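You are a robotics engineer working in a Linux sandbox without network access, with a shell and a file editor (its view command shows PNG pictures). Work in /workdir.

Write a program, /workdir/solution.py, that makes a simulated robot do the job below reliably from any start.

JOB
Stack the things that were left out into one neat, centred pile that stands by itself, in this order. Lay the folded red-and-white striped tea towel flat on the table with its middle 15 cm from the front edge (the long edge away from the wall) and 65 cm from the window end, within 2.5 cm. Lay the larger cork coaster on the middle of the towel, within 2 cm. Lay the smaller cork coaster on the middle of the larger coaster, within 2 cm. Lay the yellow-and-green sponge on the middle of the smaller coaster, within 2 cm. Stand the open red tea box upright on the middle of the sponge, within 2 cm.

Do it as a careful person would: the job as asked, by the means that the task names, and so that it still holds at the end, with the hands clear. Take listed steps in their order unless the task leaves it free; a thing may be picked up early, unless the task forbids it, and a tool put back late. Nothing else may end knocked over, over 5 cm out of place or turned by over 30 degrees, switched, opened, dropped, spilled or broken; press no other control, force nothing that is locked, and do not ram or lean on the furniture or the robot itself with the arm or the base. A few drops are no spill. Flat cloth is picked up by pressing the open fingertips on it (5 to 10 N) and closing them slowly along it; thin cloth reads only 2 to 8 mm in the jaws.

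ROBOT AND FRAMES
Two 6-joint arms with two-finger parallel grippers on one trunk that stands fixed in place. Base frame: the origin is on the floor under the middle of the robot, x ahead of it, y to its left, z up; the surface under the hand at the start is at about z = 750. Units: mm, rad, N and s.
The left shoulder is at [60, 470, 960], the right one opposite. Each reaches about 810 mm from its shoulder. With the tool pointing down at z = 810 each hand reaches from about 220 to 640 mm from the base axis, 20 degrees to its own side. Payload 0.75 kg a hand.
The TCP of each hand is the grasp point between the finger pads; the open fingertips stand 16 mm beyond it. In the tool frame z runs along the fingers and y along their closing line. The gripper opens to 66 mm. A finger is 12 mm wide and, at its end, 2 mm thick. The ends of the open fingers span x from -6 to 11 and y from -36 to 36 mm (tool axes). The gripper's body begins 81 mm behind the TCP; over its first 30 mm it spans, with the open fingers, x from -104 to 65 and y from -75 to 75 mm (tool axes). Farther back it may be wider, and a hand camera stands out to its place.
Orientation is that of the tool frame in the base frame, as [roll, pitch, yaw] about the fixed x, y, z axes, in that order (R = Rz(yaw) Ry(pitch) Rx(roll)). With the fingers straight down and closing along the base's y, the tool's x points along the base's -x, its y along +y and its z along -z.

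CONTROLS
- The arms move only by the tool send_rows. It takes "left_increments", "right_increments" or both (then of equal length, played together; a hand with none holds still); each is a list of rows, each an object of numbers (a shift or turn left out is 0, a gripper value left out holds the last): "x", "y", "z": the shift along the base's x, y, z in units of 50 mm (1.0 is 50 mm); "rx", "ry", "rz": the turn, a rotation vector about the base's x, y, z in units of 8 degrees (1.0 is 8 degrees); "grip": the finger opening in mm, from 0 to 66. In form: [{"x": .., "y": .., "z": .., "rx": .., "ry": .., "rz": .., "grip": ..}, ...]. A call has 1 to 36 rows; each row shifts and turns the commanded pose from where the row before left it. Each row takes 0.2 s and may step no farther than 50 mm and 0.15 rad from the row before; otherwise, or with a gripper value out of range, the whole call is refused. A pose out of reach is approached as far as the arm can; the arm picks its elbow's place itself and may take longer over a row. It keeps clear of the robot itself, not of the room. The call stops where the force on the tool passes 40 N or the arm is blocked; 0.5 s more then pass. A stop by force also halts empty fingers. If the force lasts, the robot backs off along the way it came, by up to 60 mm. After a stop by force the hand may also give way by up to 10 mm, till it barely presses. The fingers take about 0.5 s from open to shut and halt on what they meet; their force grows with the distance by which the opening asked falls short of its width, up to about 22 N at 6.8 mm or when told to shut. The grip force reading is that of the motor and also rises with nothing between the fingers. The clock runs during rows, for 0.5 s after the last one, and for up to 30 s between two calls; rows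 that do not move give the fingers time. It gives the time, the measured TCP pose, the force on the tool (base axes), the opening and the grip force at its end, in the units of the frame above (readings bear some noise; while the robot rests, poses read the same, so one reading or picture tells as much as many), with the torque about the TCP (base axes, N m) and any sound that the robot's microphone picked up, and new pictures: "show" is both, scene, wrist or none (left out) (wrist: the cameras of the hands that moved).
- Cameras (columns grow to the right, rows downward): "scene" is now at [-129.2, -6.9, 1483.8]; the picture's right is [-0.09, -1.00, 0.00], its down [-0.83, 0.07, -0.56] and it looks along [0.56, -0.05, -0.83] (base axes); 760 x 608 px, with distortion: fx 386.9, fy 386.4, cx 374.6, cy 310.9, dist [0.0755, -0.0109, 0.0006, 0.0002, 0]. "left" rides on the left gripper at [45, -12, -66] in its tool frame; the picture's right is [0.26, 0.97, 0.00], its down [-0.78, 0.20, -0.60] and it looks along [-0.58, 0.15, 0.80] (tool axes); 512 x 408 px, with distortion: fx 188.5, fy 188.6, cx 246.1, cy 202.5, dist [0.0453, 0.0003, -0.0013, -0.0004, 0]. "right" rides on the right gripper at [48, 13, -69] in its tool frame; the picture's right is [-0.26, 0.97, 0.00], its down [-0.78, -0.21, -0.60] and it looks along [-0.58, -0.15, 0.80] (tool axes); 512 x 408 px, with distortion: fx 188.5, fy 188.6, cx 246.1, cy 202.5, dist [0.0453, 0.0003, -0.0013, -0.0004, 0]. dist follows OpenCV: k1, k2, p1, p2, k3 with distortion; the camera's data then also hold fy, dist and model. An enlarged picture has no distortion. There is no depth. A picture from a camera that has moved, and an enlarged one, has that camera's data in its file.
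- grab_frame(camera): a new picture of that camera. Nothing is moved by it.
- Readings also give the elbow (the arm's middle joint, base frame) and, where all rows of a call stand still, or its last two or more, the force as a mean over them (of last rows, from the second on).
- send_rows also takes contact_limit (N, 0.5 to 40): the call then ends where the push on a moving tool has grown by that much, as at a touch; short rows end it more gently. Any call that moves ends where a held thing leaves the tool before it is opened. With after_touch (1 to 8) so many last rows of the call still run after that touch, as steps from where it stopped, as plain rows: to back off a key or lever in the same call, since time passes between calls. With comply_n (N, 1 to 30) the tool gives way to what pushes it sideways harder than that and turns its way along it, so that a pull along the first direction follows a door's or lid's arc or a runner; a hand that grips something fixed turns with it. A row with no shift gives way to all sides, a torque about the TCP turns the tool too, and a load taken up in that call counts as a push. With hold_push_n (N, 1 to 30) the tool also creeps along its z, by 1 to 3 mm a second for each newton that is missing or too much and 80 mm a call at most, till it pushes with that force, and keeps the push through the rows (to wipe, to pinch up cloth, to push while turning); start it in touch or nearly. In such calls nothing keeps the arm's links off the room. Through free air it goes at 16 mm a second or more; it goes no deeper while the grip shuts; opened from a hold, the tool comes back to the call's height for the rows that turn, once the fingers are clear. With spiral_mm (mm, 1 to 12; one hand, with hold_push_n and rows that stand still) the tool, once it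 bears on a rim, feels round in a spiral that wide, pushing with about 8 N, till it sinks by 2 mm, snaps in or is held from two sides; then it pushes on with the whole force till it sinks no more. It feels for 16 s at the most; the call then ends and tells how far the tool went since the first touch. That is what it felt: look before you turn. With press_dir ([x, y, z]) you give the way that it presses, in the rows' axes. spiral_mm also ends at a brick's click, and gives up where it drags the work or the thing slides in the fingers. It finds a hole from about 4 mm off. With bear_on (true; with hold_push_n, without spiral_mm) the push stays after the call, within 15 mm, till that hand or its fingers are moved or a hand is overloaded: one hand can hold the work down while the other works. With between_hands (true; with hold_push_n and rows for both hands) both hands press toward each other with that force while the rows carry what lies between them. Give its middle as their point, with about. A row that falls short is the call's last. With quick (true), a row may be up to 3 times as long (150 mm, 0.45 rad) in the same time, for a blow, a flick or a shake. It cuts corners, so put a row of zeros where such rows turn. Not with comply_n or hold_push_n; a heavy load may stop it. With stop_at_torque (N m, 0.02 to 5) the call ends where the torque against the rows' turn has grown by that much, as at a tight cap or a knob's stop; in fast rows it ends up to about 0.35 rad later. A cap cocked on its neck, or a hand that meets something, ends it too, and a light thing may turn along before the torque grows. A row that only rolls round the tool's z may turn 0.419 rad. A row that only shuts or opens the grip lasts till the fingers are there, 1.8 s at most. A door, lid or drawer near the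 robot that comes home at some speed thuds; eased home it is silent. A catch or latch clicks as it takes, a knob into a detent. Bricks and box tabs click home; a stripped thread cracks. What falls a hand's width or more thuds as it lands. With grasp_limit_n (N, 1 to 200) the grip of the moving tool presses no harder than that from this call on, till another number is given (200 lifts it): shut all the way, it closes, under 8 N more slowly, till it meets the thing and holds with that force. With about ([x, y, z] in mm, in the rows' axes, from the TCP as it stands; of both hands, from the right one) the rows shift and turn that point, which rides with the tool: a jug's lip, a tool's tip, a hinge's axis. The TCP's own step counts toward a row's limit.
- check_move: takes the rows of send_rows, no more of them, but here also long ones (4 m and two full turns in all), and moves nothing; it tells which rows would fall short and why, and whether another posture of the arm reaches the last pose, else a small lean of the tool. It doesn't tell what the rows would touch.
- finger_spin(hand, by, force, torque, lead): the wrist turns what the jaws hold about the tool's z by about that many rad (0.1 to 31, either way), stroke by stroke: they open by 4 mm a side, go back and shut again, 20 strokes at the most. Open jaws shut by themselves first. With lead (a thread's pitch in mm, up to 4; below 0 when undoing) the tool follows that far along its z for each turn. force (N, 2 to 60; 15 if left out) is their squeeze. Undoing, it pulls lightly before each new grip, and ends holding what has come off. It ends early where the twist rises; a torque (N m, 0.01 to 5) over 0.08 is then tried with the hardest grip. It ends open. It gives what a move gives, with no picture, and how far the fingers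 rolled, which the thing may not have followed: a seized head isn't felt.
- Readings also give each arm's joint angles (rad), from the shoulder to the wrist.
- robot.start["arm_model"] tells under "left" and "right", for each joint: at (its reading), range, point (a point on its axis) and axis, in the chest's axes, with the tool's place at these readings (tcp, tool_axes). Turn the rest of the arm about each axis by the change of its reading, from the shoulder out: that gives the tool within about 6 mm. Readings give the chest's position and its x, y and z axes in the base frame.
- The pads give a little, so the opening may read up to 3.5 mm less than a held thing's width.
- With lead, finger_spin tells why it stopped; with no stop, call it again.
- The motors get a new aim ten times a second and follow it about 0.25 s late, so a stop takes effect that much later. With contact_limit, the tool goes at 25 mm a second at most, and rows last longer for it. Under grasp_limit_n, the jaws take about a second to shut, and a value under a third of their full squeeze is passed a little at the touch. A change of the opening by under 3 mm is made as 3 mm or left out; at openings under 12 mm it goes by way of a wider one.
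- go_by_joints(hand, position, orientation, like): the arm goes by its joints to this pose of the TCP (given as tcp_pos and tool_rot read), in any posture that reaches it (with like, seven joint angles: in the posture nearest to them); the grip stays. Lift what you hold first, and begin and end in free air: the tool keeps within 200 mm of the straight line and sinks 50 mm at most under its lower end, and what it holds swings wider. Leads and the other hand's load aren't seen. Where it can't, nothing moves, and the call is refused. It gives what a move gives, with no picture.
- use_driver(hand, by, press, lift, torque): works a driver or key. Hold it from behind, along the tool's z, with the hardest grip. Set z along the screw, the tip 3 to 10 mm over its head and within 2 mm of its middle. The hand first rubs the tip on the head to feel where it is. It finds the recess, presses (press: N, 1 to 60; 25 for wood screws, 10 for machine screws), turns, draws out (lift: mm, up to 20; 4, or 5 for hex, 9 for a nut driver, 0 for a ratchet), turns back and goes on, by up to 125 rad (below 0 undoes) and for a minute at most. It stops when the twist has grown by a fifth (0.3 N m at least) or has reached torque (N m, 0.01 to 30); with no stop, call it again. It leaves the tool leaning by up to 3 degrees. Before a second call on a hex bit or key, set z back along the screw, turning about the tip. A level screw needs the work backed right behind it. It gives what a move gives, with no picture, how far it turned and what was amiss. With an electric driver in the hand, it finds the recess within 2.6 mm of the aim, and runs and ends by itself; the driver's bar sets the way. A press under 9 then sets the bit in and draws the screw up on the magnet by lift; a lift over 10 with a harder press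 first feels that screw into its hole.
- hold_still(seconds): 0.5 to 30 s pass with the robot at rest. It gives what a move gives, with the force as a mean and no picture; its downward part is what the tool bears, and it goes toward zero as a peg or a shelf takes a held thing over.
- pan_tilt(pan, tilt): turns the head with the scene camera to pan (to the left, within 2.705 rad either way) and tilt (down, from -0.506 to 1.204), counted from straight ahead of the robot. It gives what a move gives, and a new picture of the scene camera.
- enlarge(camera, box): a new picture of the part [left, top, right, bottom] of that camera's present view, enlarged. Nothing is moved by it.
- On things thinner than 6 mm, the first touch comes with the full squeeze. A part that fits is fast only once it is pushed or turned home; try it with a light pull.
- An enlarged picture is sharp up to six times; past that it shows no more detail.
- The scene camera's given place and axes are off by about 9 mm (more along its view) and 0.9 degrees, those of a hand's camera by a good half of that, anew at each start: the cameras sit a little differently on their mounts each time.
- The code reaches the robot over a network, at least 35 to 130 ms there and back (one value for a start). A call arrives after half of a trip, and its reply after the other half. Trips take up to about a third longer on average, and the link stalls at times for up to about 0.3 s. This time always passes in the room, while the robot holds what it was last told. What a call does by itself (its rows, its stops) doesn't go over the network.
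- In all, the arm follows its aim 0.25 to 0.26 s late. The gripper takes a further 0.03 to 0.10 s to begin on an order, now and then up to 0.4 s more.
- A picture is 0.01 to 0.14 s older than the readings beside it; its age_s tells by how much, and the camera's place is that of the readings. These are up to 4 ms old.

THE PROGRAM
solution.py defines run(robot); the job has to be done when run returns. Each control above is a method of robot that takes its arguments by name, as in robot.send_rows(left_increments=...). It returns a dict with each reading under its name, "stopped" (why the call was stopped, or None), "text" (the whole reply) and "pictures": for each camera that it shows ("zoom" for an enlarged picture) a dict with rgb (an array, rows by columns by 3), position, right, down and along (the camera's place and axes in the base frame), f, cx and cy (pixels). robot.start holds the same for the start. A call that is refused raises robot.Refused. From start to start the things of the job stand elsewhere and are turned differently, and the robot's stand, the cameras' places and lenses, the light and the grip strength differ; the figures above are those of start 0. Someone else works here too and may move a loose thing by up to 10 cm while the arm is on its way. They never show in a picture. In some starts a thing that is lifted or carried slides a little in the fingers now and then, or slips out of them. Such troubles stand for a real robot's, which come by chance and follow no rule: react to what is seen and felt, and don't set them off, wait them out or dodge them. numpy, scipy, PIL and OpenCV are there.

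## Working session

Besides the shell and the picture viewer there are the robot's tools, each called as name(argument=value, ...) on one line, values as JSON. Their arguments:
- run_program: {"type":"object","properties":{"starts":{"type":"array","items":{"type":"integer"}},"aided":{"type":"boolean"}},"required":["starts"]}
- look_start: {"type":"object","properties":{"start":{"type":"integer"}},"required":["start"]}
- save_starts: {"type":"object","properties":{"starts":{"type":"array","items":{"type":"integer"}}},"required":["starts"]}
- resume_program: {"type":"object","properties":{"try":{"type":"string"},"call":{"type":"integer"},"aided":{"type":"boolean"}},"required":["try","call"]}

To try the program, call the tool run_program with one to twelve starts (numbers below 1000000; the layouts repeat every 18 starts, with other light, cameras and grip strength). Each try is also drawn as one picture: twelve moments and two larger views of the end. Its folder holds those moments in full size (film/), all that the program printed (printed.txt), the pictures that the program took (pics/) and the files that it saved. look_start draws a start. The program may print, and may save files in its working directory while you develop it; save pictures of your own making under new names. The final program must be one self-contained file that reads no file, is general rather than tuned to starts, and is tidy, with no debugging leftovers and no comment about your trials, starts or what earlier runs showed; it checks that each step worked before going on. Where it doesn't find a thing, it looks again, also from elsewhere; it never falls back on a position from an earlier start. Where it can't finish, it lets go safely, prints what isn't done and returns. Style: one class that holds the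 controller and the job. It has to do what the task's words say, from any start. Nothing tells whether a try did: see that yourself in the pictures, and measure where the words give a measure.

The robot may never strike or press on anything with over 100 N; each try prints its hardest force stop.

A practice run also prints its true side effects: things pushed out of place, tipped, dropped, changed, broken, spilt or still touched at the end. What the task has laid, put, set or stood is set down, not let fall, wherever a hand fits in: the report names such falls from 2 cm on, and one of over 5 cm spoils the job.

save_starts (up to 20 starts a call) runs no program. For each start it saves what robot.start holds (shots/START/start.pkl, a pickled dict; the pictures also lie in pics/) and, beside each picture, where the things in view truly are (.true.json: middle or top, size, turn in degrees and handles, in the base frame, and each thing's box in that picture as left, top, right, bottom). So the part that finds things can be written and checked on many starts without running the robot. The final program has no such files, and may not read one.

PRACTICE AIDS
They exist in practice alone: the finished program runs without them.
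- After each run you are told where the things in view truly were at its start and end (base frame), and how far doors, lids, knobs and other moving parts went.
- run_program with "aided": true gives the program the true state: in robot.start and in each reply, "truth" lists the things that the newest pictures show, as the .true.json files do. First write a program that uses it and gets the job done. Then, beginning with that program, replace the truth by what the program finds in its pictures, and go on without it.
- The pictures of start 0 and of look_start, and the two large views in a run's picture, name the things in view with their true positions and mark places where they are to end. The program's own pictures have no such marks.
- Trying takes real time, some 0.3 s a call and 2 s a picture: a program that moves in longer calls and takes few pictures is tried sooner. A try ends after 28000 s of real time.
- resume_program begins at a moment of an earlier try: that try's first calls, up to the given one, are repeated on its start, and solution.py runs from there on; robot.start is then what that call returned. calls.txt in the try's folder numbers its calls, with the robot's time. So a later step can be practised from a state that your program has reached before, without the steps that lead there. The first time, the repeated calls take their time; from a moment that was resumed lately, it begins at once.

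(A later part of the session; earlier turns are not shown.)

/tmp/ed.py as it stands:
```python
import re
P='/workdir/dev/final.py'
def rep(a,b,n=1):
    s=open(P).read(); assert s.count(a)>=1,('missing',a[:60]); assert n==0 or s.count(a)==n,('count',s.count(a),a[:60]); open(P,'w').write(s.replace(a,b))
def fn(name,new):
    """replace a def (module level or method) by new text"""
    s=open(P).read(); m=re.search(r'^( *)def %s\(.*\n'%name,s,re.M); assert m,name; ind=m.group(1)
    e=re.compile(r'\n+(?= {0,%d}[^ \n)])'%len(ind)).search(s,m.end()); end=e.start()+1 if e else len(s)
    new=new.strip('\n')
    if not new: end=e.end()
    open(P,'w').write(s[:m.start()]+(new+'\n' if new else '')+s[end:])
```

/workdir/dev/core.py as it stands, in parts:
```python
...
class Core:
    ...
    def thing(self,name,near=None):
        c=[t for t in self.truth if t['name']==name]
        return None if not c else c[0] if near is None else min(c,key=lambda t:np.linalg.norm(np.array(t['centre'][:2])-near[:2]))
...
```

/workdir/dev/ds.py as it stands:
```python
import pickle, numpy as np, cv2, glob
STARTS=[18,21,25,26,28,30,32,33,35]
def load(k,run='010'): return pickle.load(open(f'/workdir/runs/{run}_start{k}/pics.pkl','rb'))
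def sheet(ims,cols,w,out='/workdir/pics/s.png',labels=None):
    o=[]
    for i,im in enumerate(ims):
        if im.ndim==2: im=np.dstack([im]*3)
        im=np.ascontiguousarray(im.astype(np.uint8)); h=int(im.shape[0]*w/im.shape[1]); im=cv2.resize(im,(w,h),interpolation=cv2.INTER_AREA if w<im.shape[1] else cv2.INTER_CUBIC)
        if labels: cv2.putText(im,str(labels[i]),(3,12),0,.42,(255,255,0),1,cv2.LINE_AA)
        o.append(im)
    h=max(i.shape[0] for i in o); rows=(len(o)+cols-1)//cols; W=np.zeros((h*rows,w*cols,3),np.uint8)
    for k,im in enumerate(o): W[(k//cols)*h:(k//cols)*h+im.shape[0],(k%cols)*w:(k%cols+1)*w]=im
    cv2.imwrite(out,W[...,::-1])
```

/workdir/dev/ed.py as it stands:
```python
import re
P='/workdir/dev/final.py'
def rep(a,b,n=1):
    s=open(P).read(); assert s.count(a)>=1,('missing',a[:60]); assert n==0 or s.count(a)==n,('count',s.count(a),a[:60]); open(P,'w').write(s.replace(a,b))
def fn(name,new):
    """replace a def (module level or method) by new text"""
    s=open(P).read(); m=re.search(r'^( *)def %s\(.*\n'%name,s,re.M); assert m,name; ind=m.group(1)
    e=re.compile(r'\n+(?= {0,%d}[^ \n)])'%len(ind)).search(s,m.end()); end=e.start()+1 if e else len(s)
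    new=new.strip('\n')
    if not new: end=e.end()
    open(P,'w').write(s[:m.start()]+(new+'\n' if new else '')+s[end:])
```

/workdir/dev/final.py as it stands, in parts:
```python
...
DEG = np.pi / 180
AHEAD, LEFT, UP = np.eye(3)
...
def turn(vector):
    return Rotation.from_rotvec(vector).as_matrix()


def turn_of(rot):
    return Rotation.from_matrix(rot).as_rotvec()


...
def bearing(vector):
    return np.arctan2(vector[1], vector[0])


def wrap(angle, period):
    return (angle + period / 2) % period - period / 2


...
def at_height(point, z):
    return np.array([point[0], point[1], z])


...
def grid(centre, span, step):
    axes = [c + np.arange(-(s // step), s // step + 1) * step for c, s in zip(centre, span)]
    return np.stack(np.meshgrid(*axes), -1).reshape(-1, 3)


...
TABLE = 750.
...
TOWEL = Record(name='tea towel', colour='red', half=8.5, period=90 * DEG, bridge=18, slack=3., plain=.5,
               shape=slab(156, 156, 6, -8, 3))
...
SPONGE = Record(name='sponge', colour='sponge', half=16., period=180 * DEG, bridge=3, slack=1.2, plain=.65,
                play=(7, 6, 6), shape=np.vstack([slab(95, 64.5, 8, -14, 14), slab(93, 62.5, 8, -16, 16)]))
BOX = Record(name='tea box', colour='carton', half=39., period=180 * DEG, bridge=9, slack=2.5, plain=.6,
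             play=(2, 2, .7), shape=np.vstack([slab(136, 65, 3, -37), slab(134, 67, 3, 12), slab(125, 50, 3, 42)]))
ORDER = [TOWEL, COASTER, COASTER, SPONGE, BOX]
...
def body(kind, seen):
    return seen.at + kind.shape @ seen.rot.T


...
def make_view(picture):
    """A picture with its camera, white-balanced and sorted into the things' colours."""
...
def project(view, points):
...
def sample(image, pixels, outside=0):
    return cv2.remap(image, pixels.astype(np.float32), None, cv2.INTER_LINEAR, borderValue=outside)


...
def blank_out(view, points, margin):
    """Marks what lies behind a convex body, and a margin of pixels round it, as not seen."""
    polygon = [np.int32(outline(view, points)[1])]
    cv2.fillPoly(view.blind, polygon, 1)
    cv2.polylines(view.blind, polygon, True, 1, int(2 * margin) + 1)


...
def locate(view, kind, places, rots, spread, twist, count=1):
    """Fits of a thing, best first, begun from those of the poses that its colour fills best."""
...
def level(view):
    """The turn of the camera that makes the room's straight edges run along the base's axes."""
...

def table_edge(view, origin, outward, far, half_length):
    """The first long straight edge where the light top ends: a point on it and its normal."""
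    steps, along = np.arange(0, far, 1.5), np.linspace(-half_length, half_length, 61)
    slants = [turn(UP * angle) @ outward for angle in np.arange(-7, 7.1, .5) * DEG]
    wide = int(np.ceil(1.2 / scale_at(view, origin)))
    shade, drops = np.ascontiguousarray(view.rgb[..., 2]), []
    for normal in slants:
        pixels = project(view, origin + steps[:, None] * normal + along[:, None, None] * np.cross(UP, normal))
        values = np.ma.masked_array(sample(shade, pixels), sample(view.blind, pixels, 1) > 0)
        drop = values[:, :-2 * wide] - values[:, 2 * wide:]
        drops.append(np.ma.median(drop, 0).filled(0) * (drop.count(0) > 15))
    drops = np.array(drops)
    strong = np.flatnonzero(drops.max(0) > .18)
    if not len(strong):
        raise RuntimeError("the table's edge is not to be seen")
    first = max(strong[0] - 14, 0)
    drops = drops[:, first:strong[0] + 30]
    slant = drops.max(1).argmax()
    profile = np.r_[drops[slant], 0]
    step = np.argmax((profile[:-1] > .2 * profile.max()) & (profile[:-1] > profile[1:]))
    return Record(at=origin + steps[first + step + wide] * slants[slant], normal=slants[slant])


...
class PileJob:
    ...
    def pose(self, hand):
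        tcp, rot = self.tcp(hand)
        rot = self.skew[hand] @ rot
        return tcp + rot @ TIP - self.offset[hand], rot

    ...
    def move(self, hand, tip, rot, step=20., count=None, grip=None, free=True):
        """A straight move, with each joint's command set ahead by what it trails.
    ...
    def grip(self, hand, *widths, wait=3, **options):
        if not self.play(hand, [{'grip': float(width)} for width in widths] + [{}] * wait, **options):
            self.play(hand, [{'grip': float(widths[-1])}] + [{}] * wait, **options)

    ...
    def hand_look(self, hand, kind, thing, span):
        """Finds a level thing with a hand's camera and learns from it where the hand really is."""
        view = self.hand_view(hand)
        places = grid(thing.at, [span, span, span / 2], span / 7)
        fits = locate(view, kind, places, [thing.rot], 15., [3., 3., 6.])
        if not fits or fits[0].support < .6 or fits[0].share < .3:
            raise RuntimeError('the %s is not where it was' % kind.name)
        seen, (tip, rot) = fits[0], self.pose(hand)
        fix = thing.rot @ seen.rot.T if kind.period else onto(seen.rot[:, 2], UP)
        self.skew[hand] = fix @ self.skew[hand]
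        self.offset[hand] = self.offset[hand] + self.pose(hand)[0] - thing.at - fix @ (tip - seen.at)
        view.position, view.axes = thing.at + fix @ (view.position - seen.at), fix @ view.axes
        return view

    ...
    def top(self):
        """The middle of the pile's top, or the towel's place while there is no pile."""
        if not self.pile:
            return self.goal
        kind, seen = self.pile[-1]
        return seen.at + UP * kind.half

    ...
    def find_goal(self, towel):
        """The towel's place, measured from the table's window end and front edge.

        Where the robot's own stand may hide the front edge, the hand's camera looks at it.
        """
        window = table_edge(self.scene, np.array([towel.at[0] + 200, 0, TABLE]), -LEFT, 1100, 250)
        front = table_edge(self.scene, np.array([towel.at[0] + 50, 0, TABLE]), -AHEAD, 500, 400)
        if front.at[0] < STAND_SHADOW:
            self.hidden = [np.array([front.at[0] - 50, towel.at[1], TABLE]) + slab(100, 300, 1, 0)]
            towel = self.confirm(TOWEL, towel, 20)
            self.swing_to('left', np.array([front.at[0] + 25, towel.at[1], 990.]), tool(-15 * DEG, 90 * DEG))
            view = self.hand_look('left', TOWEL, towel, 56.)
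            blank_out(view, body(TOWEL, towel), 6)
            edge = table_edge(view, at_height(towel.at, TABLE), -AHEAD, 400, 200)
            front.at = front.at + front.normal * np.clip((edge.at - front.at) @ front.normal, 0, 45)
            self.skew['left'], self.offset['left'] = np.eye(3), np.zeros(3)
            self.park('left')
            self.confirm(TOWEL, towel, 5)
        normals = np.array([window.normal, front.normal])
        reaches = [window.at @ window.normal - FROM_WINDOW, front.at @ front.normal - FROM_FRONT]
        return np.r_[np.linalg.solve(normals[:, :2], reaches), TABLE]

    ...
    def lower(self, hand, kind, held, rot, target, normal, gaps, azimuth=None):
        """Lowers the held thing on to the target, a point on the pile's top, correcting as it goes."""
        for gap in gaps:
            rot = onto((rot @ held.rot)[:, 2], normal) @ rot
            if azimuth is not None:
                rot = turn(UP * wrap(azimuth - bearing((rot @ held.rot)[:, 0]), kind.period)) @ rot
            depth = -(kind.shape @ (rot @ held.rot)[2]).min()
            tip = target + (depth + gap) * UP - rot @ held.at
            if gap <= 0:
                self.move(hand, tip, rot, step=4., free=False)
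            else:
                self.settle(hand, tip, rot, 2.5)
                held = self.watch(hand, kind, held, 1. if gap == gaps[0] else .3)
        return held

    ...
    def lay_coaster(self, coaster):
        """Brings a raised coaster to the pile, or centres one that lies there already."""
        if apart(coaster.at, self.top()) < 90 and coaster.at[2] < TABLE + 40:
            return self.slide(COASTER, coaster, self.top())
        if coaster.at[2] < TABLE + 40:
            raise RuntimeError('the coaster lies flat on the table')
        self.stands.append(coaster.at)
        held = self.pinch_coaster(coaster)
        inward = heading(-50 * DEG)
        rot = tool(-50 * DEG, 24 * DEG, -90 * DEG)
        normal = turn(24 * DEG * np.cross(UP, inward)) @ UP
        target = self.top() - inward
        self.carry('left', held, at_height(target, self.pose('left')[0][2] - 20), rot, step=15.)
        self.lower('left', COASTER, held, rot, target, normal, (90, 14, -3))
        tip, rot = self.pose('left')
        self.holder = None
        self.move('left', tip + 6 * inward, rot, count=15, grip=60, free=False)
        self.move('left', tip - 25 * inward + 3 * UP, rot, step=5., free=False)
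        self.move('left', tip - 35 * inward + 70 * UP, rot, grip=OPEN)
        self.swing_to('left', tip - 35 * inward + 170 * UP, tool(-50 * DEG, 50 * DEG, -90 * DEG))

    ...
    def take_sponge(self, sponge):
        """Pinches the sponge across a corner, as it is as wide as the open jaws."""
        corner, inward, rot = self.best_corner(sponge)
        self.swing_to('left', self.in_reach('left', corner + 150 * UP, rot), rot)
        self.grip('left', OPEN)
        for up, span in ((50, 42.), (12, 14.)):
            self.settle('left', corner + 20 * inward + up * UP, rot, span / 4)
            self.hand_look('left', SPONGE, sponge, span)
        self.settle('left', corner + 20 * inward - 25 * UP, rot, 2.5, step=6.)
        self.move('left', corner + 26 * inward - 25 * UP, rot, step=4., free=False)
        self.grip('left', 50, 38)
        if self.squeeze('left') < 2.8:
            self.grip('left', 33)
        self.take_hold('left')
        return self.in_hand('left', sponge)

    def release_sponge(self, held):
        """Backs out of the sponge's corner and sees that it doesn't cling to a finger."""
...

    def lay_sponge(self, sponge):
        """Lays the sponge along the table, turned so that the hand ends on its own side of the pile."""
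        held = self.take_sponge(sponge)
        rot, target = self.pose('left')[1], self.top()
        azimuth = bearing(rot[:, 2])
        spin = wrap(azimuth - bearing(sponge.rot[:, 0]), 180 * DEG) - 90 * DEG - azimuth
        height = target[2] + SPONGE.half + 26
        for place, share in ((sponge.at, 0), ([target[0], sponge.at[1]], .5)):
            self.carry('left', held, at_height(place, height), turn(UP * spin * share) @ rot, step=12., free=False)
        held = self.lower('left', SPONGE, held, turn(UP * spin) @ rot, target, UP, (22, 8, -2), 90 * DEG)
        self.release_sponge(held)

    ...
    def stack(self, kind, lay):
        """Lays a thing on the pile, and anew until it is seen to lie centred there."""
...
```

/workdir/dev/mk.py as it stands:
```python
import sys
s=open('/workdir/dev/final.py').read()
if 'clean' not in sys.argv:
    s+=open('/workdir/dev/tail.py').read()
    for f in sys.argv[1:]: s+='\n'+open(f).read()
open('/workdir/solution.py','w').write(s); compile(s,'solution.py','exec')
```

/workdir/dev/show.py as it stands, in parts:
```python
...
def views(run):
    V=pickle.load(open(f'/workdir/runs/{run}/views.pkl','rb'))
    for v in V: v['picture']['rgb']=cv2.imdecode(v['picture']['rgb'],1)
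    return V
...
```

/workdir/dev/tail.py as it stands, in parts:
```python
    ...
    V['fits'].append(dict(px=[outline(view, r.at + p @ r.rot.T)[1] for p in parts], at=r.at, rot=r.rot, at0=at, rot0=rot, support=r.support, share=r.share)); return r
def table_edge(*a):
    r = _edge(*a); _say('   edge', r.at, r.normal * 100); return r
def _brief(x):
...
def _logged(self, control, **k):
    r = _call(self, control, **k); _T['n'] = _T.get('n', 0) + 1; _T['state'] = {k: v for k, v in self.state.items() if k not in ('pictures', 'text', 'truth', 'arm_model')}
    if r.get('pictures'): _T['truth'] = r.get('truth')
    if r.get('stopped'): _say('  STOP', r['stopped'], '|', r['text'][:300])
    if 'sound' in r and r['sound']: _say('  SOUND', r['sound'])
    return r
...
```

View /workdir/pics/s.png

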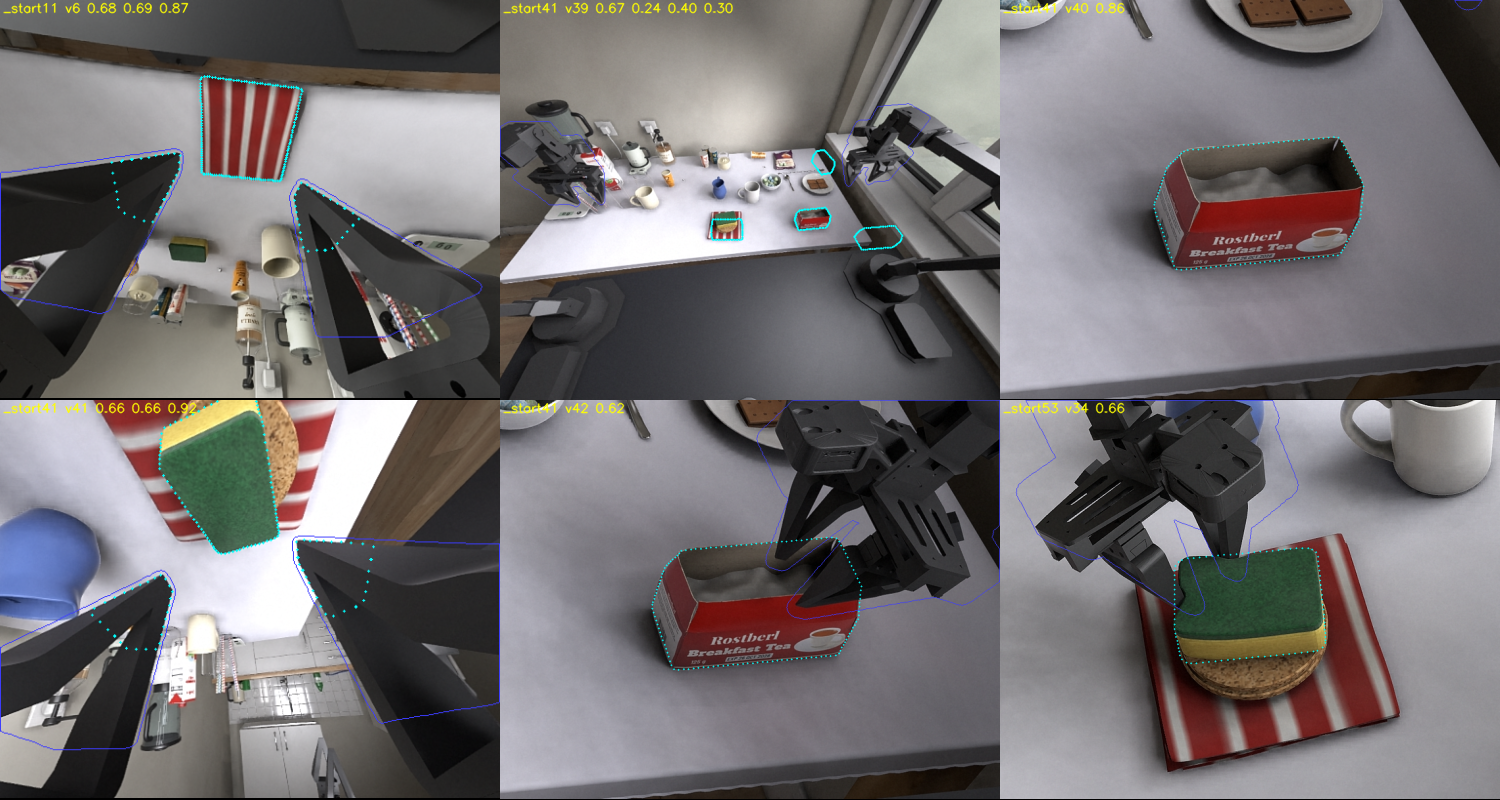

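```bash
cd /workdir; cat > dev/t9.py <<'EOF'
import sys,time,re; sys.path.insert(0,'/workdir/dev')
from ds import *; from final import *; import show
np.set_printoptions(precision=1,suppress=True,linewidth=200)
ims=[]
for r in ['014_start11','014_start12','016_start11','017_start36','017_start48','019_start11']:
    L=open('/workdir/runs/'+r+'/log.txt').read().split('\n'); V=show.views(r)
    i=[int(re.match(r' v(\d+)',l).group(1)) for l in L if 'look tea towel' in l][-1]
    t=[t for t in V[i-1]['truth'] if 'towel' in t['name']][0]; T=Record(at=np.array(t['centre'])+.5*UP,rot=turn(UP*t['yaw']*DEG))
    out=[]
    for mode in ('now','level','fixed'):
        v=make_view(V[i]['picture']); v.position,v.axes=V[i]['cam']; v.blind=np.unpackbits(V[i]['blind'])[:v.blind.size].reshape(v.blind.shape).astype(np.float32)
        tw=[3.,3.,6.]
        if mode=='level':
            tot=np.eye(3)
            for _ in range(3): R=level(v); v.axes=R@v.axes; tot=R@tot
            tw=[.3,.3,6.]
        if mode=='fixed': tw=[.3,.3,6.]
        s=locate(v,TOWEL,grid(T.at,[56,56,28],8),[T.rot],15.,tw)[0]; fix=T.rot@s.rot.T
        v.position,v.axes=T.at+fix@(v.position-s.at),fix@v.axes; blank_out(v,body(TOWEL,T),6)
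        e=table_edge(v,at_height(T.at,TABLE),-AHEAD,400,200)
        out.append('%s %.0f sh %.2f %s'%(mode,e.at[0]-200,s.share,turn_of(fix@(tot if mode=='level' else np.eye(3)))/DEG))
        if mode=='now':
            xs,ys=np.arange(140,400,.7),np.arange(-200,200,.7)+T.at[1]; P=np.stack(np.meshgrid(xs,ys,[750.],indexing='ij'),-1)[:,:,0]
            im=sample(v.raw,project(v,P)); im[int((e.at[0]-140)/.7),::6]=(255,0,0); im[int(60/.7),::6]=(0,255,0); ims.append(im)
    print(r,*out,sep=' | ')
sheet(ims,3,500)
EOF
python3 dev/t9.py
```

```text
014_start11 | now 4 sh 0.95 [-2.2  1.9  4.1] | level 4 sh 0.94 [-1.7 -1.4  4.3] | fixed 14 sh 0.96 [-0.   0.1  4.3]
014_start12 | now 0 sh 0.88 [-9.8 -2.4 -2.5] | level -3 sh 0.77 [-0.2  0.5 -1.9] | fixed -3 sh 0.76 [-0.2  0.1 -1.9]
016_start11 | now 2 sh 0.96 [-1.9  1.7  4.2] | level 2 sh 0.95 [-1.3 -1.4  4.3] | fixed 2 sh 0.97 [-0.   0.1  4.3]
017_start36 | now 2 sh 0.84 [ 3.1 -2.4  0.2] | level 1 sh 0.83 [-0.3  0.5 -0. ] | fixed 2 sh 0.84 [ 0.1 -0.  -0. ]
017_start48 | now 2 sh 0.93 [-0.8 -0.1 -1.9] | level 2 sh 0.93 [-0.9  0.  -1.9] | fixed 2 sh 0.95 [-0.1  0.  -1.8]
019_start11 | now 2 sh 0.97 [-1.5  1.1  4.3] | level 4 sh 0.95 [1.5 0.7 4.6] | fixed 2 sh 0.96 [-0.   0.1  4.4]
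```

View /workdir/pics/s.png

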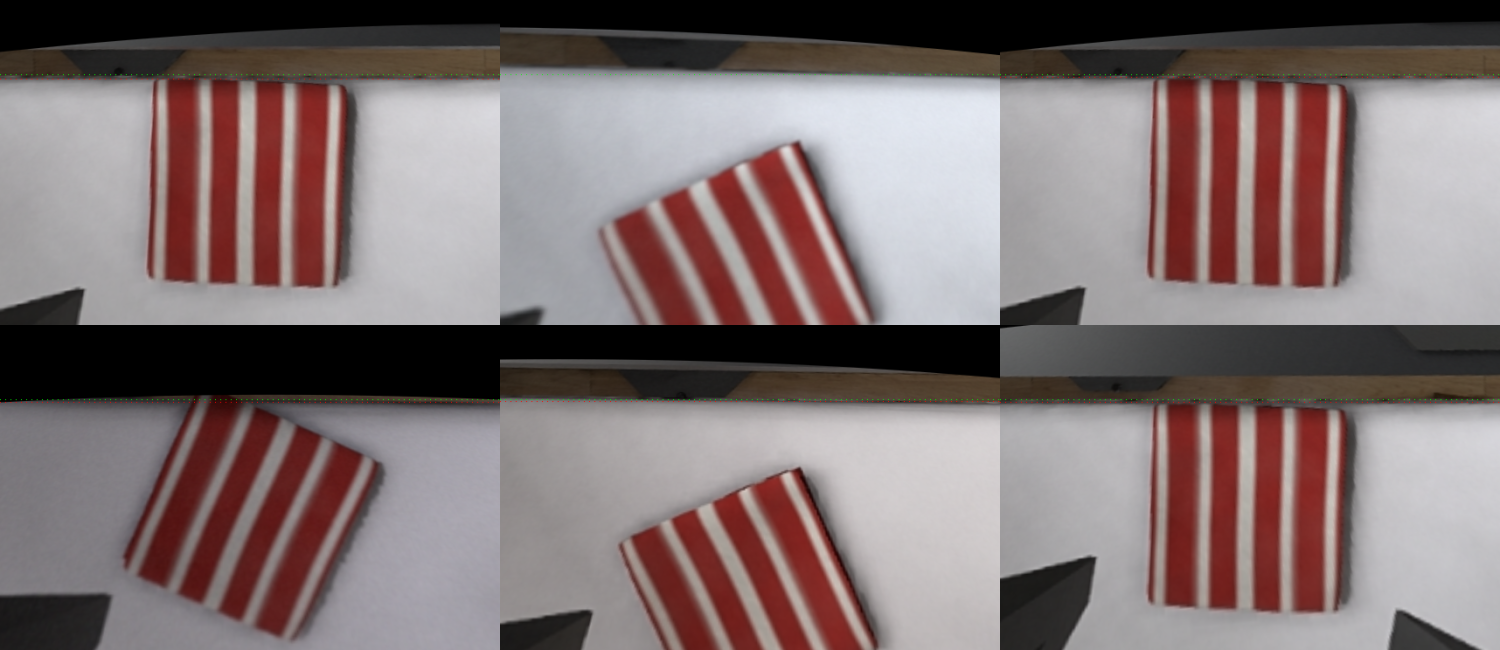

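```bash
cd /workdir && cat > /tmp/e4.py <<'EOF'
import sys; sys.path.insert(0,'/workdir/dev')
from ed import *
rep('''def table_edge(view, origin, outward, far, half_length):
    """The first long straight edge where the light top ends: a point on it and its normal."""''',
'''def table_edge(view, origin, outward, far, half_length, faint=.2):
    """The first long straight edge where the light top ends: a point on it and its normal.

    The top's own edge may be only faint times as strong as that of the table's side just beyond it.
    """''')
rep("profile[:-1] > .2 * profile.max()","profile[:-1] > faint * profile.max()")
rep("-AHEAD, 400, 200)","-AHEAD, 400, 200, faint=.7)")
rep("[thing.rot], 15., [3., 3., 6.])","[thing.rot], 15., [3 / kind.slack, 3 / kind.slack, 6.])")
fn('carry','''
    def carry(self, hand, kind, held, spin=0.):
        """Carries the held thing low over the table, forth or back first, and lifts it only beside the pile.

        On the way it is turned by half of spin; the hand's orientation for the whole turn is returned.
        """
        tip, rot = self.pose(hand)
        (x, y, z), target = tip + rot @ held.at, self.top()
        side, high = np.clip(y, target[1] - 190, target[1] + 190), target[2] + kind.half + 26
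        if side == y:
            way = [(x, y, high), (target[0], y, high)]
        else:
            way = [(x, y, z + 28), (target[0], y, z + 28), (target[0], side, z + 28), (target[0], side, high)]
        for leg, place in enumerate(way):
            turned = turn(UP * spin / 2 * min(leg, 1)) @ rot
            self.move(hand, place - turned @ held.at, turned, step=12., free=False)
        return turn(UP * spin) @ rot
''')
rep("""        self.carry('left', held, at_height(target, self.pose('left')[0][2] - 20), rot, step=15.)
""","""        self.move('left', at_height(target, self.pose('left')[0][2] - 20) - rot @ held.at, rot, step=15.)
""")
fn('lay_sponge','''
    def lay_sponge(self, sponge):
        """Lays the sponge along the table, turned so that the hand ends on its own side of the pile."""
        held = self.take_sponge(sponge)
        azimuth = bearing(self.pose('left')[1][:, 2])
        spin = wrap(azimuth - bearing(sponge.rot[:, 0]), 180 * DEG) - 90 * DEG - azimuth
        rot = self.carry('left', SPONGE, held, spin)
        self.release_sponge(self.lower('left', SPONGE, held, rot, self.top(), UP, (26, 12, 2), 90 * DEG))
''')
s=open(P).read()
a=s.index("        target = self.top()\n        height = target[2] + BOX.half + 22"); b=s.index("        self.holder = None\n        self.grip('right', 16, 23, 30)")
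s=s[:a]+"""        rot = self.carry('right', BOX, held)
        self.lower('right', BOX, held, rot, self.top(), UP, (26, 9, -3), bearing(self.pile[-1][1].rot[:, 0]))
"""+s[b:]
open(P,'w').write(s)
rep("if gap <= 0:","if gap == gaps[-1]:")
rep("play=(2, 2, .7)","play=(4, 2, .7)")
rep("- 25 * UP","- 24 * UP",2)
EOF
python3 /tmp/e4.py; sed -i "s/def table_edge(\*a):/def table_edge(*a, **k):/; s/r = _edge(\*a);/r = _edge(*a, **k);/; s/r\['text'\]\[:300\])/r['text'][:0])/; s/_say('  STOP', r\['stopped'\]/_say('  STOP', r['stopped'][:75]/" dev/tail.py; python3 dev/mk.py
```

```text
(no output)
```

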